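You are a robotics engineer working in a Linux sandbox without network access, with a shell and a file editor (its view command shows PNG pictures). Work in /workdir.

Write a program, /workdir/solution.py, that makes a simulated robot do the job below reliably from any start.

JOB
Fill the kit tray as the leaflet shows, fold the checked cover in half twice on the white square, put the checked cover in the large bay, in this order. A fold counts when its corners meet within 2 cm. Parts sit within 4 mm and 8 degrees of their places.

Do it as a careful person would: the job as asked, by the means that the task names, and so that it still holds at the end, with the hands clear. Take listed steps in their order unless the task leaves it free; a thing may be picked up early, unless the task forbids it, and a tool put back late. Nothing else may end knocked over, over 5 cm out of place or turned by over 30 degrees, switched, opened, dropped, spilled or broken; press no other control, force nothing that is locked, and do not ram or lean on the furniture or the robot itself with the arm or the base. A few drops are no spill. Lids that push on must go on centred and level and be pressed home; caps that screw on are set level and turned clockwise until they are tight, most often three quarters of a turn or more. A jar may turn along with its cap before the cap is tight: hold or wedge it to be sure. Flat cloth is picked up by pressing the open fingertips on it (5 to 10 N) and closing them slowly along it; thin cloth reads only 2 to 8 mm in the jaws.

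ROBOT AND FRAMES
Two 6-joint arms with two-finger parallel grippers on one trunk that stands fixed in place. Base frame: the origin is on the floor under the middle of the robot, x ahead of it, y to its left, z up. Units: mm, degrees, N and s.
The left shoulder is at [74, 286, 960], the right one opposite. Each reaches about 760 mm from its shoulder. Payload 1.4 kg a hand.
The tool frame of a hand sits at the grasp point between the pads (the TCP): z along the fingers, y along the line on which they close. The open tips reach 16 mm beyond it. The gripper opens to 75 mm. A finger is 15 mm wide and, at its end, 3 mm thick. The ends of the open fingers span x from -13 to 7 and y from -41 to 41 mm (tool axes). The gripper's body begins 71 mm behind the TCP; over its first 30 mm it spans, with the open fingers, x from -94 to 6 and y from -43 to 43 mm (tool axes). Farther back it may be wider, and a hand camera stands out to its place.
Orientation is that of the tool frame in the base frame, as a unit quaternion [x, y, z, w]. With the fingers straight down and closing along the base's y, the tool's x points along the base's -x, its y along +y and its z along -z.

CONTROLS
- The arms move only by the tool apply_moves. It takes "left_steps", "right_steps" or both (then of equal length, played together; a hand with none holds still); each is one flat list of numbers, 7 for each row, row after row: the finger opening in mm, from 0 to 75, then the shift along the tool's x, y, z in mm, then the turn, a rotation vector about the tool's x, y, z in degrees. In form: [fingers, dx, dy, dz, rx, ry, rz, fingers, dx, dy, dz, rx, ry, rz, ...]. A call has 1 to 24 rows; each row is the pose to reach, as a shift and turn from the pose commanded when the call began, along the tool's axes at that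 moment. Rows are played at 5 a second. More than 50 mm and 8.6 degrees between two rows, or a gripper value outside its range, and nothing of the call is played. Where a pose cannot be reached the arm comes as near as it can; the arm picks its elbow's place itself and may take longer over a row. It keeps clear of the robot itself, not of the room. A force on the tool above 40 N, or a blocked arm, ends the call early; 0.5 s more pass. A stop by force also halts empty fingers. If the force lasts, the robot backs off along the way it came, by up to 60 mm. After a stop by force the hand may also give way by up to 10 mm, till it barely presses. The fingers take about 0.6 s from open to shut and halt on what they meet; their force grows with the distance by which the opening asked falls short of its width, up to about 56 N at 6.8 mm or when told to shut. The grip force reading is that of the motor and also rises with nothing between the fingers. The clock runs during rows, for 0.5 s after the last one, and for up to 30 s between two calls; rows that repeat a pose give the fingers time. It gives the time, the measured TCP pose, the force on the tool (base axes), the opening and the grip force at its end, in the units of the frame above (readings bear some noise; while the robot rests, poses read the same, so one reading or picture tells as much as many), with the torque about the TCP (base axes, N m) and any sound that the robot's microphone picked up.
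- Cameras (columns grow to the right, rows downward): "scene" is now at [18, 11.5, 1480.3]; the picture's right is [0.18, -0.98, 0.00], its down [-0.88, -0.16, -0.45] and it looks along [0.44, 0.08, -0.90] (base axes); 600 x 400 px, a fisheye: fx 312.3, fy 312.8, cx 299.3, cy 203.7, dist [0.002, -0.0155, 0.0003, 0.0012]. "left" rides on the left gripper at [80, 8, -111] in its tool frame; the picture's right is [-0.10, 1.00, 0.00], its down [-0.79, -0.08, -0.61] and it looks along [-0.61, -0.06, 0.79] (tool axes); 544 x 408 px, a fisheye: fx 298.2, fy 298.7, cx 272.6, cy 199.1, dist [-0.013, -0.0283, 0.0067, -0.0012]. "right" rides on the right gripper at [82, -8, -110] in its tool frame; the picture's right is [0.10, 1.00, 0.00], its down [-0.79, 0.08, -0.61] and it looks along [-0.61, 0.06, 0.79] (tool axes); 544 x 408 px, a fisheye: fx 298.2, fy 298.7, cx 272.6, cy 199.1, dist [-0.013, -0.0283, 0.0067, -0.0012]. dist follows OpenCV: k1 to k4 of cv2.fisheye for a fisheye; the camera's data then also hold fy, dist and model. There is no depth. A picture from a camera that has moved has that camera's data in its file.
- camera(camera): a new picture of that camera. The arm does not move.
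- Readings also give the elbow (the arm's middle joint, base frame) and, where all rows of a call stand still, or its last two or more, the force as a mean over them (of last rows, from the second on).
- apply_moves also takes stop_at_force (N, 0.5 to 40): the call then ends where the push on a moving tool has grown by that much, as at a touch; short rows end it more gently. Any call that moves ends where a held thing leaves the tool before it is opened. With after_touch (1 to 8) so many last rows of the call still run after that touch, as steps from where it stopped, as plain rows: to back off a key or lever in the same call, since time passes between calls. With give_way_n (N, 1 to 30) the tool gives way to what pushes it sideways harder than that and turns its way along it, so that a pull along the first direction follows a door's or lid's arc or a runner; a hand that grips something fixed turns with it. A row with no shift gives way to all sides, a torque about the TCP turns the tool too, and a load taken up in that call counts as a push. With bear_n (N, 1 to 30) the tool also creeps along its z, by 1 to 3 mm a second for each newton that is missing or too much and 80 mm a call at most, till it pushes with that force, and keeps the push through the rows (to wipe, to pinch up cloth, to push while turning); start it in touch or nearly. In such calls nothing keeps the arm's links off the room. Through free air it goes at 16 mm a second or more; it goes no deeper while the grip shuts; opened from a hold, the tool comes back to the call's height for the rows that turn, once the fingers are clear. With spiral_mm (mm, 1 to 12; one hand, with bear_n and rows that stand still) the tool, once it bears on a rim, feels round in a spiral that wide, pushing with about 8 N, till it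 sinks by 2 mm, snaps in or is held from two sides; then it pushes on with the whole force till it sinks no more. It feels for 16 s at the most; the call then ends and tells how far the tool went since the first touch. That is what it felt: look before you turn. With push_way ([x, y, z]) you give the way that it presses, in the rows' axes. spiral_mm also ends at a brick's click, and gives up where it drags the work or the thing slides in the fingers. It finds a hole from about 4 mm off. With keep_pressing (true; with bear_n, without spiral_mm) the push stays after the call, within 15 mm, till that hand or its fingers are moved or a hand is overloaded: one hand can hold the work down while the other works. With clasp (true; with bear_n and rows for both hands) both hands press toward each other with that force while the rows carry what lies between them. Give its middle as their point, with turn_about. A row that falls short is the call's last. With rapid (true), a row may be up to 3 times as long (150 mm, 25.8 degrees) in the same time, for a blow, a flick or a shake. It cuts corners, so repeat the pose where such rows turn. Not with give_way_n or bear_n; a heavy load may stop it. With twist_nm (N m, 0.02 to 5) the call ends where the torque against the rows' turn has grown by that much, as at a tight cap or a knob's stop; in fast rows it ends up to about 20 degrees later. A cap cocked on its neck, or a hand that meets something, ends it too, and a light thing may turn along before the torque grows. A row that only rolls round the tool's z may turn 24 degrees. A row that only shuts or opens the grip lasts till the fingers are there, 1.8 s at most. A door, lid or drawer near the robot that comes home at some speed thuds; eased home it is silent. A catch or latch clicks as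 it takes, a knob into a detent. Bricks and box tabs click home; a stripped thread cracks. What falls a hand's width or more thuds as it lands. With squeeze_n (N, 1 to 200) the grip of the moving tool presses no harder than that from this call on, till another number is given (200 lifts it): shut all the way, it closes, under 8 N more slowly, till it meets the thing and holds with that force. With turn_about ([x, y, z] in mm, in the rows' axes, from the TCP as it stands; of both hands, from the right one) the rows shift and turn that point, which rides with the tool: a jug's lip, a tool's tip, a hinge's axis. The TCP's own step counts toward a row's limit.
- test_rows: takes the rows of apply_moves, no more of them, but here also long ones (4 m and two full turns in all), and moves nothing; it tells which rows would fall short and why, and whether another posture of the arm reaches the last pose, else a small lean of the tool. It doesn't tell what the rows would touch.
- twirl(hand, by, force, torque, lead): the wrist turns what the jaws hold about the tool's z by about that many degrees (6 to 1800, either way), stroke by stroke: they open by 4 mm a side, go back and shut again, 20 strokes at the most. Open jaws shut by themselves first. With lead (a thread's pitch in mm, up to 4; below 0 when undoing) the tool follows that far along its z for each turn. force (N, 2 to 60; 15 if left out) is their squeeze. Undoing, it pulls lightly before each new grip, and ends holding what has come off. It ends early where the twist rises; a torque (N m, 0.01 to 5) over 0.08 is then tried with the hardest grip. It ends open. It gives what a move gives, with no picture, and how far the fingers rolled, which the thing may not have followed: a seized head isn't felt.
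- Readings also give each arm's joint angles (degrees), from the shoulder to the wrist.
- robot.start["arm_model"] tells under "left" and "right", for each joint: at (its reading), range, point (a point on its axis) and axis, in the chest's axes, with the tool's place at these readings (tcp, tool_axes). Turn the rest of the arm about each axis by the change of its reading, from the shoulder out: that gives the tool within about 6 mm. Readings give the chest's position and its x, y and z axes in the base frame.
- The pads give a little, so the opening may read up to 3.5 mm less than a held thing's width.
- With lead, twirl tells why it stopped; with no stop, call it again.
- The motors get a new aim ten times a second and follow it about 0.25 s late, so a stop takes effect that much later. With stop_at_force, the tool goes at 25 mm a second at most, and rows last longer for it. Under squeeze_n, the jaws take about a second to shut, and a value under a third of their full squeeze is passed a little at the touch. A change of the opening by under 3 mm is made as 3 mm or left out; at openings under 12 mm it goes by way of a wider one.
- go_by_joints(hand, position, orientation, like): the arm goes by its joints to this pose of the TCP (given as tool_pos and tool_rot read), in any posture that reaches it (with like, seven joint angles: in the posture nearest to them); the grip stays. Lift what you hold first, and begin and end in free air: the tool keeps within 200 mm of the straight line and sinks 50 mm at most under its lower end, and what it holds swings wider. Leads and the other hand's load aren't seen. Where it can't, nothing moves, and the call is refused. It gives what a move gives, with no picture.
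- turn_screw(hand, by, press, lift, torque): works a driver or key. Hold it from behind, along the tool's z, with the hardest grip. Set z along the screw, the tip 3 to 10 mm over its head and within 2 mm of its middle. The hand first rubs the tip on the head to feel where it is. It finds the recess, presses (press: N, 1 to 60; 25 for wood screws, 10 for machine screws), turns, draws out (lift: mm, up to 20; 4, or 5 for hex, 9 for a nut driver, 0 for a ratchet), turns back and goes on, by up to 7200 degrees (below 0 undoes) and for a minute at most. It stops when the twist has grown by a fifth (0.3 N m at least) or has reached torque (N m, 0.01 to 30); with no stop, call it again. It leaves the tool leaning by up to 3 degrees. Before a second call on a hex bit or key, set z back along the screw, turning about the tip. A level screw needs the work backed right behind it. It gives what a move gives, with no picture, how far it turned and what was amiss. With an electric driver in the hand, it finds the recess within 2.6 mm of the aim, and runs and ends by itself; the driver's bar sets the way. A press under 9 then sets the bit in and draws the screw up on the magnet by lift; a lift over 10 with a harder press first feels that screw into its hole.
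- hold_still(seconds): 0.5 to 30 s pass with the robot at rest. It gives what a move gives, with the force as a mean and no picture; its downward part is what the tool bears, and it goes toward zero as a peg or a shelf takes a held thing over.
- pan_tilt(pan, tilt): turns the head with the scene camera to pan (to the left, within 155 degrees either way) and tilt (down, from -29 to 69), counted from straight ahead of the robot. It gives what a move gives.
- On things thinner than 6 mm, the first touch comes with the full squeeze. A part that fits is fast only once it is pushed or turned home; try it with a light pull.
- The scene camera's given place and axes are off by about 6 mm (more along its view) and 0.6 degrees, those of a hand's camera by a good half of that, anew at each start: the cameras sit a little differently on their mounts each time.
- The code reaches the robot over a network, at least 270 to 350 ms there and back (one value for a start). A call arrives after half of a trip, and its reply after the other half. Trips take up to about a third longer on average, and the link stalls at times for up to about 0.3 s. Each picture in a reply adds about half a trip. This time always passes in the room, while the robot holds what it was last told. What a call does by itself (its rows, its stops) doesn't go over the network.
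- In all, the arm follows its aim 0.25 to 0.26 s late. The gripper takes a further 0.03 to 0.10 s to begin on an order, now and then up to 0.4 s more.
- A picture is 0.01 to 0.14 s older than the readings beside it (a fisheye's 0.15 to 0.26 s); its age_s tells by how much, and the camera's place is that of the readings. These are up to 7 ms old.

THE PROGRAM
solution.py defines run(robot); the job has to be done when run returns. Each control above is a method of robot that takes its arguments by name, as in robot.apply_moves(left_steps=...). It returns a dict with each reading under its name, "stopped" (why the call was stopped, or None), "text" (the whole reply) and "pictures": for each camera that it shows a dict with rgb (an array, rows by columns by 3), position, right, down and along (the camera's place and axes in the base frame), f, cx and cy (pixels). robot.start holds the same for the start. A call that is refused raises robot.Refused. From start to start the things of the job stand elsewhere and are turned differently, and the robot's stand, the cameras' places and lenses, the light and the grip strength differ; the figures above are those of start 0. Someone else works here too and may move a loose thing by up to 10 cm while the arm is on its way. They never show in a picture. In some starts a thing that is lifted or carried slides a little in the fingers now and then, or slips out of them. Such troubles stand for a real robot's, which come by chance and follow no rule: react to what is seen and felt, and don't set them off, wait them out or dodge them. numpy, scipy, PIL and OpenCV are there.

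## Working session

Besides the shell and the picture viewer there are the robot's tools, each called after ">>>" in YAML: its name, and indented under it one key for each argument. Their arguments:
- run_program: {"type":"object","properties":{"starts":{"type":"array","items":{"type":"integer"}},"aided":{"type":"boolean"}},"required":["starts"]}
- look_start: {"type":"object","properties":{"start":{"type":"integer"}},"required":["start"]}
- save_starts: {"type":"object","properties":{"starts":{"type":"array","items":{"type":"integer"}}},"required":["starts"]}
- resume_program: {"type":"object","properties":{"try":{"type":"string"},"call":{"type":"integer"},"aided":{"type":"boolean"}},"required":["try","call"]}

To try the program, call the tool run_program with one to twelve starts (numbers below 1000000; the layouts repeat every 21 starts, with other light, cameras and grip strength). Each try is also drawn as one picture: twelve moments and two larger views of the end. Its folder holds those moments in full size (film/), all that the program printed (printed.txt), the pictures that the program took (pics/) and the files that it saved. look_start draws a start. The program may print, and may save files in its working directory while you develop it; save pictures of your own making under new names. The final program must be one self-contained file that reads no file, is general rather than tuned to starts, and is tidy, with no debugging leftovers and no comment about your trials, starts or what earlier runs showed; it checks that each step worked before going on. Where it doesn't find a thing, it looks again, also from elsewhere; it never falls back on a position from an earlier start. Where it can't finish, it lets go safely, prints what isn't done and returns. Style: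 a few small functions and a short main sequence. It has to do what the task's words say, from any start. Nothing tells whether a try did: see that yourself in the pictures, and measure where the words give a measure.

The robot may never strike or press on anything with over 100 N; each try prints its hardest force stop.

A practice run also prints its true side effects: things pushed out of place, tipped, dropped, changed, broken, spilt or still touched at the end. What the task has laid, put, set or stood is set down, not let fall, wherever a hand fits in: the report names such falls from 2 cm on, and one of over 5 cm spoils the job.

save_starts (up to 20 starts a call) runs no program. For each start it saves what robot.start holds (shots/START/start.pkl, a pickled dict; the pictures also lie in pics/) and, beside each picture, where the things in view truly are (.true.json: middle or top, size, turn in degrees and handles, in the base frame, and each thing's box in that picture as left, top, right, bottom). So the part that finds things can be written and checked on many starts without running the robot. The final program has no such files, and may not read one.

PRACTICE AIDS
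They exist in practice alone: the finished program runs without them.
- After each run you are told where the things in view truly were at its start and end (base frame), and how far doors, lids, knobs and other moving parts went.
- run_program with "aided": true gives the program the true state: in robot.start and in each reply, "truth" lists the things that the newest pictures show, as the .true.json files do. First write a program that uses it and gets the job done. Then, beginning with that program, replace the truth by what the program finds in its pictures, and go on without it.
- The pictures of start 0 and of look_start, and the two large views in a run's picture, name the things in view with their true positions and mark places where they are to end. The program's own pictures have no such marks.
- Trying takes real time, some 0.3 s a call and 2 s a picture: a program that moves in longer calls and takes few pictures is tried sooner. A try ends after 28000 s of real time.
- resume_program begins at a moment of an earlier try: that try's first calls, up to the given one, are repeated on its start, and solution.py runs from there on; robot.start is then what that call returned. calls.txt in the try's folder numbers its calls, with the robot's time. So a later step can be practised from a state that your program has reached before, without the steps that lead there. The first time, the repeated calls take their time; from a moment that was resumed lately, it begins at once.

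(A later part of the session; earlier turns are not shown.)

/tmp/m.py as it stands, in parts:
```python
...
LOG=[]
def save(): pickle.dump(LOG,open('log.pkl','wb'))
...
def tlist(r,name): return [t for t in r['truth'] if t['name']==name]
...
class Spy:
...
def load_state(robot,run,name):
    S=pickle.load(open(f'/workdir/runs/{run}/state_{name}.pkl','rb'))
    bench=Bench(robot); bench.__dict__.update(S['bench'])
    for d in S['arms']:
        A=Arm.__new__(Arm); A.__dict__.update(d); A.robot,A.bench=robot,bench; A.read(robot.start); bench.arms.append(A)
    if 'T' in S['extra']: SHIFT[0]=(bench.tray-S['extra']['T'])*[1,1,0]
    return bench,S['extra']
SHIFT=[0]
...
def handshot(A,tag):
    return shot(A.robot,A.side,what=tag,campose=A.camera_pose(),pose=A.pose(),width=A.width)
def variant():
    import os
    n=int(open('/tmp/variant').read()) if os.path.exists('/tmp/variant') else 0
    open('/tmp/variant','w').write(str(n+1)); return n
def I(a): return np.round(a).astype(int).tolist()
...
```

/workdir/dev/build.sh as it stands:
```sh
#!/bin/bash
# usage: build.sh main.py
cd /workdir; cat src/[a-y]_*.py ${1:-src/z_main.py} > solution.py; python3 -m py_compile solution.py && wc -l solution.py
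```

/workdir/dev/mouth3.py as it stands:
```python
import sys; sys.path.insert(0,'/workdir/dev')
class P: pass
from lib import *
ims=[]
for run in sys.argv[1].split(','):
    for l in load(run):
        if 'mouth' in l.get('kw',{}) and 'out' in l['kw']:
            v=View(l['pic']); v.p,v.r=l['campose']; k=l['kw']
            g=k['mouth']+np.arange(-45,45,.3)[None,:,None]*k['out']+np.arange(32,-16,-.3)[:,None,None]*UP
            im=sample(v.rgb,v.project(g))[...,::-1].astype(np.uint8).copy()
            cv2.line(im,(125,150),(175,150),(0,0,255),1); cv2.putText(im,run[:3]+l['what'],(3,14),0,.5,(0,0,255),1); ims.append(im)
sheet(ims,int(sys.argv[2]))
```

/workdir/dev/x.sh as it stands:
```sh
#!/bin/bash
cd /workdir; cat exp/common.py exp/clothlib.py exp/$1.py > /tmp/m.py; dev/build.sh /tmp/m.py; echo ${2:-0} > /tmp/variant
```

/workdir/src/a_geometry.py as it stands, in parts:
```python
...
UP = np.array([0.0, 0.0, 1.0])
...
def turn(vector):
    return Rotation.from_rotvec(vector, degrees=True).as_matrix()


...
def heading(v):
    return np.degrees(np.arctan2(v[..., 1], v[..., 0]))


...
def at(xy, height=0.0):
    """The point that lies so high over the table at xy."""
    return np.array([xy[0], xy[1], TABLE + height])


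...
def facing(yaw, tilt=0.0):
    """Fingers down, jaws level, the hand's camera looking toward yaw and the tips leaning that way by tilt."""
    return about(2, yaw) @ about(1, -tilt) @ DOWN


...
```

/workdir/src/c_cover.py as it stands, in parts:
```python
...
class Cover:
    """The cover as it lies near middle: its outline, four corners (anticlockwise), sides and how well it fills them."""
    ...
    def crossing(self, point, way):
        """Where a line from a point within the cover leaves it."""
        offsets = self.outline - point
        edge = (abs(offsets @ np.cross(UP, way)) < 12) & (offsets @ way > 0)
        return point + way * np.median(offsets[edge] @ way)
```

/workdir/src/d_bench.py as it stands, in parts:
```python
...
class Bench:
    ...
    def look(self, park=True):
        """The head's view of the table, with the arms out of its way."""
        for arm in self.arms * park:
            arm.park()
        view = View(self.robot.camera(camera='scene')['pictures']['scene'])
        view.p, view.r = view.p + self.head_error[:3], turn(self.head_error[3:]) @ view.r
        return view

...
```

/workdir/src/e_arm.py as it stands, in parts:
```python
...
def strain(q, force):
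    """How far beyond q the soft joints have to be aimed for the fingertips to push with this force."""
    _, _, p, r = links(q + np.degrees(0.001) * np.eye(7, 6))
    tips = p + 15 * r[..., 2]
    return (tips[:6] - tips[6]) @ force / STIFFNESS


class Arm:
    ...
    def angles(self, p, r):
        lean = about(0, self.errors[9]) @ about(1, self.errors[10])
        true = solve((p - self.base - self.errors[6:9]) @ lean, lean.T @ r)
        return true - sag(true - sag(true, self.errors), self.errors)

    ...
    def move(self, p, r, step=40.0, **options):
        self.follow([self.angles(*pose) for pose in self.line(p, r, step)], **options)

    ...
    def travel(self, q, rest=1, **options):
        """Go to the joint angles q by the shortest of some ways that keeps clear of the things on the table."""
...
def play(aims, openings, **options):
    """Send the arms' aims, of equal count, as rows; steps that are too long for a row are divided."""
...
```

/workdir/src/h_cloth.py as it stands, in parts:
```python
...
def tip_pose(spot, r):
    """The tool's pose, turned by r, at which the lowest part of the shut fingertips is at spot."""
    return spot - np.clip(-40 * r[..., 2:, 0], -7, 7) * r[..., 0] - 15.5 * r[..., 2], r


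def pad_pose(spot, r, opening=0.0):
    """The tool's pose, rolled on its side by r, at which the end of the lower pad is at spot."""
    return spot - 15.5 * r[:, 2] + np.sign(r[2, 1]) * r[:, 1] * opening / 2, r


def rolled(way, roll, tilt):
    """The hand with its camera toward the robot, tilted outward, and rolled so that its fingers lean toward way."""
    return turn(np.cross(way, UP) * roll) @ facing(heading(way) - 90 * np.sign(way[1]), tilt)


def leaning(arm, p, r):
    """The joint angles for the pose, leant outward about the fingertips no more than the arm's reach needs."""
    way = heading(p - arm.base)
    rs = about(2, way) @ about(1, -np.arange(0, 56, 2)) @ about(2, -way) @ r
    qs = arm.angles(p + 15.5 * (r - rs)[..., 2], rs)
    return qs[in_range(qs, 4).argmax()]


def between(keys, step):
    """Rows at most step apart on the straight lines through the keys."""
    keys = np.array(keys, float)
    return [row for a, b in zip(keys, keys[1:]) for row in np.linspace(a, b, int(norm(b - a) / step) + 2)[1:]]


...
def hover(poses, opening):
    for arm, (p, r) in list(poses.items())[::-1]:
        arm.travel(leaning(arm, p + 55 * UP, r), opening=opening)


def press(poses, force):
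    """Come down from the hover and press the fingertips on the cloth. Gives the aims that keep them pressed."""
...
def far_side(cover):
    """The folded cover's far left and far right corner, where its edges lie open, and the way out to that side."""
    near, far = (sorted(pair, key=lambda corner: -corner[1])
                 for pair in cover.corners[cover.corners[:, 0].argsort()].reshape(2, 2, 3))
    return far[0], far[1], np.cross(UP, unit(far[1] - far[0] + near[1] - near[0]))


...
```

View /workdir/m.png

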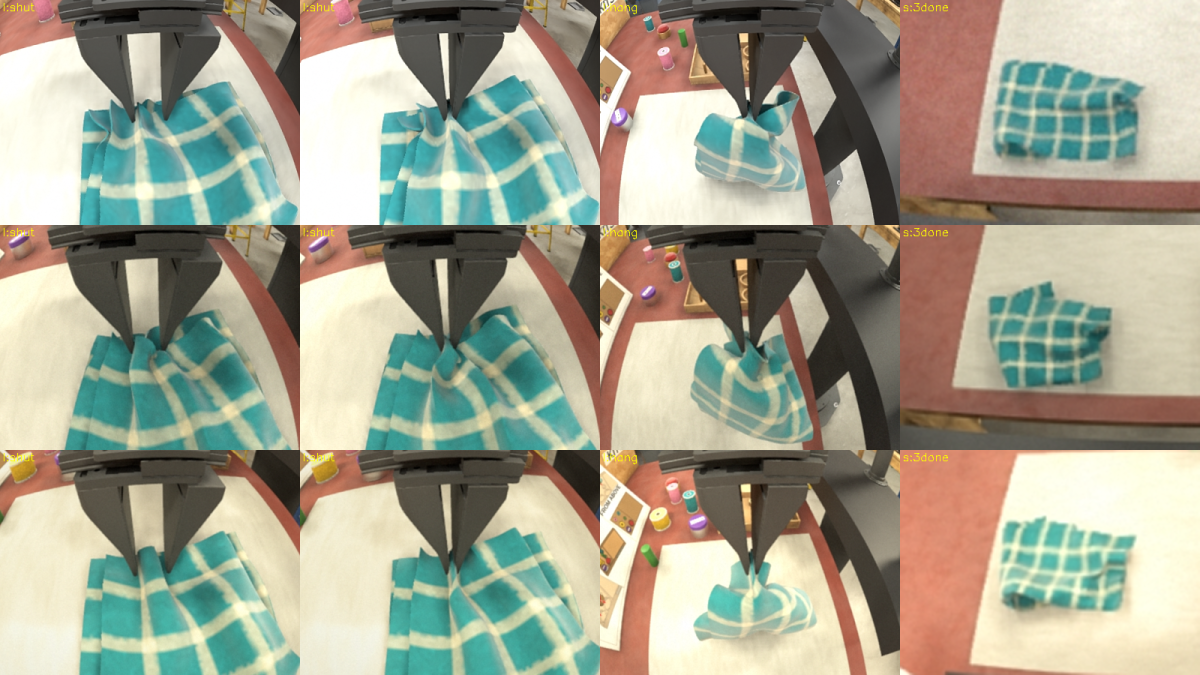

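```bash
cd /workdir && for r in 023 024 025 026 027 028 029 030 031 032; do echo "-- $r"; cut -c1-150 runs/${r}_start1/printed.txt | head -12; done | head -90; grep -n "def clamp" -A16 -r exp/*.py bak 2>/dev/null | cut -c1-260 | head -30
```

```text
-- 023
a  pinch [(2.2, [-2, -1, 2])] end 2.2
b## 22 run>probe>pinch>pinch>play stopped in row 7 (left hand): the held thing left the tool; the commanded pose is now the  []
  pinch [(2.2, [-4, 1, 2])] end 2.2
c  pinch [(2.2, [-2, 3, 1])] end 2.2
[-14.   9.  -2.] [ 2. -2. -2.]
d  pinch [(7.4, [-1, -5, 1])] end 7.0
e  pinch [(8.9, [-10, 7, -3])] end 7.8
f  pinch [(8.5, [-2, 4, -4])] end 1.9
[-13.  14.   0.] [ 2. 10. -1.]
-- 024
  pinch [(4.8, [1, -6, 2])] end [4.8]
  => 2 [[-9, 0], [-20, 12], [-16, 10]] max 24 top 36.0 open 0.26
-- 025
a  pinch [(9.6, [1, -1, 1])] level -0.0 end 3.3
b  pinch [(2.2, [7, -2, 0])] level -1.5 end 2.2
c  pinch [(1.9, [2, -2, 0])] level 0.4 end 1.9
d  pinch [(1.1, [4, 0, -1])] level 0.7 end 0.0
[-17.  25.  -7.] [-26. -20.   0.]
-- 026
{'roll': 65}## 8 <module>>run>pinch>pinch>play stopped in row 4 (left hand): the held thing left the tool; the commanded pose is now the  []
  pinch [(4.1, [-2, 4, 0])] ## 17 _run_code><module>>run>path>play  ['left hand out of reach, approached as far as the arm can: row 5 (row 5: joint 4 
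  => 2 [[-14, -7], [-16, 6], [-27, 5]] max 29 top 28.0 open 0.27
-- 027
{'roll': 65, 'short': 38}  pinch [(2.2, [-2, 4, 1])] ## 17 _run_code><module>>run>path>play  ['far as the arm can: row 6 (row 6: joint 4 at its end (1

=> [[-7, 0], [2, -10], [-149, 30]] max 157 top 39 open 0.32 was [-1. -5.] [-1. -5.] moved [ 5. -8.]
state folded at call 22
-- 028
{} [-1, -5, 1] scoop w 2.6 [1, -2, 0] [1, -7, 2] lean 24 lifted [[-12, 2, 0], [-10, 72, 105]] 2.6
## 14 _run_code><module>>run>path>play  ['far as the arm can: row 5 (row 5: joint 4 at its end (1 is at the shoulder); short by 10.0 mm and 0.0 degree
{'pin': 0, 'w': 60} [12, 58, 1] scoop w 3.7 [-2, -1, 0] [5, -6, 3] lean 24 lifted [[-29, 34, 93], [-10, 3, 87]] 3.7
## 31 _run_code><module>>run>path>play  [' far as the arm can: row 4 (row 4: joint 4 at its end (1 is at the shoulder); short by 8.0 mm and 0.0 degree
{'top': 12} [4, 59, 0] scoop w 3.7 [-1, -1, 0] [5, -15, 1] lean 9 lifted [[-37, 45, 87], [-8, 18, 83]] 3.7
{'w': 32} [7, 52, 2] scoop w 3.3 [1, -1, 0] [4, -12, 1] lean 20 lifted [[-31, 49, 99], [-8, 21, 95]] 3.3
## 65 _run_code><module>>run>path>play  ['far as the arm can: row 6 (row 6: joint 4 at its end (1 is at the shoulder); short by 34.0 mm and 0.0 degree
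{} [13, 33, 0]## 76 _run_code><module>>run>scoop>play  ['r as the arm can: row 10 (row 10: joint 4 at its end (1 is at the shoulder); short by 19.0 mm
 scoop w 4.1 [-1, 0, 1] [2, -5, 3] lean 14 lifted [[-23, 101, 87], [-30, 75, 98]] 2.6
## 83 _run_code><module>>run>path>play  ['far as the arm can: row 6 (row 6: joint 4 at its end (1 is at the shoulder); short by 12.0 mm and 0.0 degree
-- 029
{}[-1, -5] shoved 22/31 w 2.2 [2, 0, 2] [4, -9, 1] lifted [[2, -3, 0], [-20, 52, 106]] 2.2
{'end': -1, 's': 0, 'gap': -2}[9, -19] w 3.0 [-1, 0, 1] [-2, 0, 1] lifted [[-1, -84, 112], [-11, -49, 124]] 3.0
{}[-7, -3] shoved 22/31 w 8.9 [-1, 1, 2] [0, -4, 1] lifted [[-10, 94, 115], [-5, 90, 118]] 8.5
{'end': -1}[5, 2] shoved 22/28 w 7.0 [-2, 0, 0] [-2, -8, 0] lifted [[43, -157, -5], [-3, -90, 105]] 6.7
-- 030
(100, 60, 40, 15) 3.0 [2, -1, 0] [[11, -17], [0, 12], [2, 17], [2, -3]] 18.0
(100, 60, 40, 28) 2.2 [-1, 0, -4] [[10, -12], [-2, 17], [0, 20], [-5, 4]] 20.0
(0, 60, 70, 7) 3.7 [0, -2, 0] [[8, -8], [4, 32], [6, 37], [0, -3]] 30.0
(0, 60, 70, 15) 3.3 [1, -2, -1] [[8, -14], [4, 46], [3, 46], [2, -15]] 39.0
(-90, 60, 70, 28) 3.7 [1, 7, -6] [[8, -14], [2, 46], [4, 50], [2, -15]] 31.0
(-90, 60, 55, 3) 3.3 [5, -2, 0] [[8, -14], [8, 52], [10, 51], [2, -15]] 36.0
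(100, 25, 55, 7) 9.2 [0, 0, 0] [[9, -10], [10, 49], [13, 49], [3, -12]] 26.0
(0, 25, 55, 20) 4.1 [-1, -1, -1] [[13, -13], [11, 41], [15, 42], [14, -23]] 29.0
(-90, 25, 30, 20) 2.2 [-1, -2, -1] [[11, -12], [15, 44], [16, 39], [13, -21]] 22.0
(50, 100, 55, 7) 2.2 [1, -2, 1] [[10, -6], [14, 41], [15, 39], [10, -15]] 22.0
(-50, 100, 55, 20) 7.4 [1, -2, 0] [[2, -6], [12, 30], [13, 29], [3, -17]] 20.0
-- 031
[6, 52, -7, 7][-1, -5] w 10.4 34.7 lifted [[-10, -16, 0], [-5, 74, 93]] 10.4
[4, 52, -7, 7][2, -10] w 4.4 3.8 lifted [[-10, -6, -1], [-1, -17, 21]] 3.7
[4, 52, -7, 7][-3, 5] w 4.4 1.7 lifted [[-10, 83, 120], [-9, 76, 118]] 4.4
[6, 52, -7, 7][1, -18] w 7.0 13.3 lifted [[-6, -13, 16], [-19, -4, 45]] 5.9
[0, 52, -7, 7][-4, 3] w 3.3 32.8 lifted [[-11, 70, 98], [-9, 72, 109]] 3.3
[0, 52, -7, 7][-10, -11] w 8.9 15.7 lifted [[2, -77, 93], [3, -68, 106]] 3.0
-- 032
[0, 64, -7, 7][-1, -5] w 3.0 35.0 lifted [[-6, 67, 77], [-6, 75, 92]] 3.0
[0, 64, -7, 7][4, -13] w 4.1 48.5 lifted [[-14, -70, 103], [-9, -59, 112]] 3.0
[4, 64, -7, 7][1, 13] w 3.3 52.6 lifted [[-11, 72, 82], [-18, 57, 103]] 4.4
[4, 64, -7, 7][-3, -10] w 4.4 6.1 lifted [[-26, -67, 121], [-7, -53, 128]] 4.4
[0, 64, -7, 3][16, 0] w 4.8 13.1 lifted [[6, 73, 93], [0, 67, 101]] 4.4
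[0, 64, -7, 3][11, -14] w 3.0 53.0 lifted [[-15, -65, 77], [-38, -44, 111]] 3.0
bak/clothlib_v1.py:143:def clamp(A,pin,nose,r0,w=58,dip=2,force=9.):
bak/clothlib_v1.py-144-    r=turn(np.cross(UP,nose)*dip)@r0; y=r[:,1]*np.sign(r[:,1]@nose)
bak/clothlib_v1.py-145-    pose=lambda width:(tip_pose(pin+5*UP,r)[0]+y*width/2,r)
bak/clothlib_v1.py-146-    p,r=pose(w); A.travel(A.angles(p+55*UP,r),opening=w); _carry({A:(p+25*UP,r)},15); A.settle(p+8*UP,r,1.5,2); pressed(A,(p,r),force); handshot(A,'press'); z0=A.pose()[0]-p
bak/clothlib_v1.py-147-    q0,q1=A.angles(p,r),A.angles(*pose(0)); push=strain(q0,-force*UP); fr=A.friction(q0,np.where(abs(q1-q0)>.6,np.sign(q1-q0),A.way))
bak/clothlib_v1.py-148-    for _ in range(5):
bak/clothlib_v1.py-149-        ws=np.maximum(0,np.arange(min(A.width,w)-4,-12,-4))
bak/clothlib_v1.py-150-        if not play({A:[A.angles(*pose(max(x,8)))+fr+push for x in ws]},{A:ws})['stopped']: break
bak/clothlib_v1.py-151-    print(' clamp w %.1f'%A.width,z0.round().astype(int).tolist(),(A.pose()[0]-pose(A.width)[0]).round().astype(int).tolist(),end=''); handshot(A,'pinch')
bak/clothlib_v1.py-152-def fold2(robot,bench,d=68,w=74,w2=74,f=10,mid=38,mid2=38,h=14,bias=0,roll=0,n=115,to=-120,step=4):
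bak/clothlib_v1.py-153-    L=bench.arms[0]; X=np.array([1.,0,0])
bak/clothlib_v1.py-154-    cover=Cover(bench.look(),bench.square); k0,c=truth(robot,'before'); ol,o_r,tl,tr=ends(cover,X); way=unit(o_r-ol); out=np.cross(UP,way)
bak/clothlib_v1.py-155-    span=lambda k: np.array([norm(k[2]-k[3]),norm(k[0]-k[1])])
bak/clothlib_v1.py-156-    def note(tag):
bak/clothlib_v1.py-157-        handshot(L,tag); k,c=truth(robot,'x'); print(' %s %.1f'%(tag,L.width),(span(k0)-span(k)).round().astype(int).tolist(),((k-k0)@way).round().astype(int).tolist(),end='')
bak/clothlib_v1.py-158-    g=(ol+o_r)/2-d*out-bias*way; r=facing(heading(out)); TAG[0]='2'; p,r=tip_pose(g+2*UP,r); print('off %.1f'%((g-k0.mean(0)-SHIFT[0])@way),end='')
bak/clothlib_v1.py-159-    L.travel(L.angles(p+45*UP,r),opening=w); _carry({L:(p+14*UP,r)},15); L.settle(p+7*UP,r,1.5,2); aim=pressed(L,(p,r),f)
--
bak/clothlib_v2.py:143:def clamp(A,pin,nose,r0,w=58,dip=2,force=9.):
bak/clothlib_v2.py-144-    r=turn(np.cross(UP,nose)*dip)@r0; y=r[:,1]*np.sign(r[:,1]@nose)
bak/clothlib_v2.py-145-    pose=lambda width:(tip_pose(pin+5*UP,r)[0]+y*width/2,r)
bak/clothlib_v2.py-146-    p,r=pose(w); A.travel(A.angles(p+55*UP,r),opening=w); _carry({A:(p+25*UP,r)},15); A.settle(p+8*UP,r,1.5,2); pressed(A,(p,r),force); handshot(A,'press'); z0=A.pose()[0]-p
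bak/clothlib_v2.py-147-    q0,q1=A.angles(p,r),A.angles(*pose(0)); push=strain(q0,-force*UP); fr=A.friction(q0,np.where(abs(q1-q0)>.6,np.sign(q1-q0),A.way))
bak/clothlib_v2.py-148-    for _ in range(5):
bak/clothlib_v2.py-149-        ws=np.maximum(0,np.arange(min(A.width,w)-4,-12,-4))
bak/clothlib_v2.py-150-        if not play({A:[A.angles(*pose(max(x,8)))+fr+push for x in ws]},{A:ws})['stopped']: break
bak/clothlib_v2.py-151-    print(' clamp w %.1f'%A.width,z0.round().astype(int).tolist(),(A.pose()[0]-pose(A.width)[0]).round().astype(int).tolist(),end=''); handshot(A,'pinch')
bak/clothlib_v2.py-152-def fold2(robot,bench,d=68,w=74,w2=74,f=10,mid=38,mid2=38,h=14,bias=0,roll=0,n=115,to=-120,step=4):
bak/clothlib_v2.py-153-    L=bench.arms[0]; X=np.array([1.,0,0])
bak/clothlib_v2.py-154-    cover=Cover(bench.look(),bench.square); k0,c=truth(robot,'before'); ol,o_r,tl,tr=ends(cover,X); way=unit(o_r-ol); out=np.cross(UP,way)
```

```bash
cd /workdir && cat > exp/k9.py <<'E'
VAR=[('073_start9',dict(in3=30,w=70,f=8)),('074_start1',dict(in3=30,w=58,f=8)),('075_start2',dict(in3=38,w=64,f=8))]
def run(robot):
  try:
    name,a=VAR[variant()]; print(a)
    robot=Spy(robot); bench,ex=load_state(robot,name,'folded'); H,A=bench.arms
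    cover=Cover(bench.look(),bench.square)
    left,right,out=far_side(cover); way=np.cross(UP,out); w=a['w']
    edge=cover.crossing(right+a['in3']*way-50*out,out); pin=edge-(w-9)*out+3*UP
    mouth=cover.crossing((left+right)/2-30*out,-way)
    def pose(width,roll):
        r=turn(-way*roll)@facing(heading(way),-15); y=r[:,1]*np.sign(r[:,1]@out)
        return tip_pose(pin,r)[0]+y*width/2,r
    hover({H:pose(w,-3)},w); press({H:pose(w,-3)},a['f'])
    R=rolled(way,60,10); pk=pad_pose(mouth-45*way+22*UP+20*out,R,60.)
    A.travel(leaning(A,pk[0]+40*UP,R),opening=60.); A.move(*pk,rest=3)
    last=(w,-3)
    for s,roll in ((12,-3),(20,-3),(22,10),(24,20),(26,30)):
        rows=between([last,(w-s,roll)],4); last=(w-s,roll); path=[H.angles(*pose(*x)) for x in rows]
        aims=[x+strain(q,-a['f']*UP) for x,q in zip(H.aims(path),path)]
        play({H:aims+aims[-1:]*2},{H:[x[0] for x in rows]})
        r=handshot(A,'m%d,%d'%(s,roll)); LOG[-1]['kw']=dict(mouth=mouth,way=way,out=out,width=H.width)
        k=np.array(tlist(r,'checked cover')[0]['own_corners'])+SHIFT[0]
        print(H.width,I(H.pose()[0]-pose(*last)[0]),I(k[[1,2,3,0]]-at(right))) if roll in(-3,30) else 0
  finally: save()
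E
sed -i 's/np.arange(32,-16,-.3)/np.arange(48,-12,-.3)/' dev/mouth3.py; dev/x.sh k9 0
```

```text
1215 solution.py
```

>>> resume_program:
  try: "073_start9"
  call: 107
  aided: true

```text
start 9: the program ran to its end; ended at 294 s after 19 calls; force stops 0; side effects: ck cover is still touched; picture: runs/101_start9/film.png
truly, at the start (base frame, mm): thread spool middle [698.0, -395.0, 768.0], turned 22.0 degrees; thread spool middle [553.0, -143.0, 768.0], turned -168.0 degrees; braid reel middle [395.0, -449.0, 760.0], turned -39.0 degrees; needle tube middle [520.0, -239.0, 769.0], turned -92.0 degrees; button tin middle [634.0, 46.0, 760.0], turned 123.0 degrees; pincushion middle [612.0, -322.0, 763.0], turned -173.0 degrees; checked cover middle [429.0, 167.0, 741.0], its own corners [[261.0, 311.0, 741.0], [285.0, 10.0, 742.0], [588.0, 28.0, 741.0], [564.0, 330.0, 741.0]], 100% lying open; white square top [435.0, 140.0, 740.0], turned -90.0 degrees; large bay top [375.0, -290.0, 745.0], turned -90.0 degrees; kit tray middle [375.0, -225.0, 758.0], turned -90.0 degrees
truly, at the end (base frame, mm): thread spool middle [553.0, -143.0, 768.0], turned -168.0 degrees; button tin middle [634.0, 46.0, 760.0], turned 123.0 degrees; checked cover middle [354.0, 165.0, 747.0], its own corners [[386.0, 109.0, 787.0], [429.0, 102.0, 741.0], [412.0, 101.0, 772.0], [400.0, 102.0, 782.0]], 26% lying open; white square top [435.0, 140.0, 740.0], turned -90.0 degrees; large bay top [375.0, -290.0, 745.0], turned -90.0 degrees; kit tray middle [375.0, -225.0, 758.0], turned -90.0 degrees; leaflet middle [788.0, 68.0, 873.0], turned -93.0 degrees
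{'in3': 30, 'w': 70, 'f': 8}
58.0 [4, 0, 0] [[0, 3, 1], [3, 0, 3], [1, -2, 4], [-4, 2, 10]]
50.4 [4, 1, 0] [[-3, 6, 1], [-7, 1, 3], [-7, -1, 7], [-12, 5, 33]]
44.3 [0, 2, 1] [[-5, 5, 1], [-22, 4, 32], [-34, 5, 42], [-48, 12, 47]]
```

>>> resume_program:
  try: "074_start1"
  call: 107
  aided: true

```text
start 1: the program ran to its end; ended at 306 s after 20 calls; force stops 0; side effects: ck cover is still touched; picture: runs/102_start1/film.png
truly, at the start (base frame, mm): thread spool middle [525.0, -154.0, 768.0], turned -146.0 degrees; thread spool middle [674.0, -300.0, 768.0], turned -95.0 degrees; braid reel middle [589.0, -328.0, 760.0], turned -99.0 degrees; needle tube middle [514.0, -433.0, 769.0], turned -73.0 degrees; button tin middle [587.0, -66.0, 760.0], turned 68.0 degrees; pincushion middle [568.0, -243.0, 763.0], turned 92.0 degrees; checked cover middle [466.0, 197.0, 741.0], its own corners [[303.0, 347.0, 741.0], [316.0, 45.0, 742.0], [620.0, 53.0, 741.0], [606.0, 355.0, 741.0]], 100% lying open; white square top [435.0, 190.0, 740.0], turned -90.0 degrees; large bay top [375.0, -240.0, 745.0], turned -90.0 degrees; kit tray middle [375.0, -175.0, 758.0], turned -90.0 degrees
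truly, at the end (base frame, mm): needle tube middle [514.0, -433.0, 769.0], turned -73.0 degrees; button tin middle [587.0, -66.0, 760.0], turned 68.0 degrees; checked cover middle [353.0, 212.0, 747.0], its own corners [[396.0, 147.0, 777.0], [425.0, 148.0, 741.0], [430.0, 145.0, 742.0], [402.0, 150.0, 769.0]], 27% lying open; white square top [435.0, 190.0, 740.0], turned -90.0 degrees; large bay top [375.0, -240.0, 745.0], turned -90.0 degrees; kit tray middle [375.0, -175.0, 758.0], turned -90.0 degrees; leaflet middle [767.0, 108.0, 873.0], turned -91.0 degrees
{'in3': 30, 'w': 58, 'f': 8}
46.6 [1, -1, 0] [[-3, 3, 1], [-3, -1, 2], [-6, 4, 5], [-6, 4, 7]]
36.3 [2, -1, 0] [[-10, 4, 1], [-9, 0, 3], [-13, 4, 9], [-13, 2, 12]]
32.2 [-1, -1, 0] [[-7, 4, 1], [-2, 1, 2], [-30, 6, 29], [-36, 3, 37]]
```

>>> resume_program:
  try: "075_start2"
  call: 106
  aided: true

```text
start 2: the program ran to its end; ended at 294 s after 18 calls; force stops 0; side effects: ck cover is still touched; picture: runs/103_start2/film.png
truly, at the start (base frame, mm): thread spool middle [500.0, -15.0, 768.0], turned 65.0 degrees; thread spool middle [560.0, -70.0, 768.0], turned -77.0 degrees; braid reel middle [584.0, 31.0, 760.0], turned 19.0 degrees; needle tube middle [577.0, 160.0, 769.0], turned 54.0 degrees; button tin middle [470.0, 76.0, 760.0], turned 22.0 degrees; pincushion middle [583.0, -137.0, 763.0], turned 15.0 degrees; checked cover middle [362.0, 318.0, 741.0], its own corners [[232.0, 498.0, 741.0], [184.0, 200.0, 742.0], [483.0, 145.0, 741.0], [531.0, 444.0, 741.0]], 100% lying open; white square top [385.0, 290.0, 740.0], turned -90.0 degrees; large bay top [325.0, -140.0, 745.0], turned -90.0 degrees; leaflet middle [738.0, 162.0, 873.0], turned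 -89.0 degrees; kit tray middle [325.0, -75.0, 758.0], turned -90.0 degrees
truly, at the end (base frame, mm): thread spool middle [500.0, -15.0, 768.0], turned 65.0 degrees; thread spool middle [560.0, -70.0, 768.0], turned -77.0 degrees; braid reel middle [584.0, 31.0, 760.0], turned 19.0 degrees; needle tube middle [577.0, 160.0, 769.0], turned 54.0 degrees; button tin middle [470.0, 76.0, 760.0], turned 22.0 degrees; pincushion middle [583.0, -137.0, 763.0], turned 15.0 degrees; checked cover middle [356.0, 311.0, 748.0], its own corners [[378.0, 244.0, 787.0], [428.0, 246.0, 741.0], [409.0, 246.0, 773.0], [397.0, 249.0, 781.0]], 25% lying open; white square top [385.0, 290.0, 740.0], turned -90.0 degrees; large bay top [325.0, -140.0, 745.0], turned -90.0 degrees; kit tray middle [325.0, -75.0, 758.0], turned -90.0 degrees; leaflet middle [738.0, 162.0, 873.0], turned -89.0 degrees
{'in3': 38, 'w': 64, 'f': 8}
50.6 [5, 1, 0] [[4, 0, 1], [5, -1, 3], [2, -1, 6], [4, -2, 8]]
44.4 [6, 0, 0] [[3, 2, 1], [0, -1, 3], [-2, -1, 7], [0, -2, 9]]
36.5 [1, 0, 1] [[1, 0, 1], [-18, 1, 33], [-30, 3, 41], [-49, -2, 47]]
```

```bash
cd /workdir && python3 dev/mouth3.py 101_start9,102_start1,103_start2 5
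```

```text
(no output)
```

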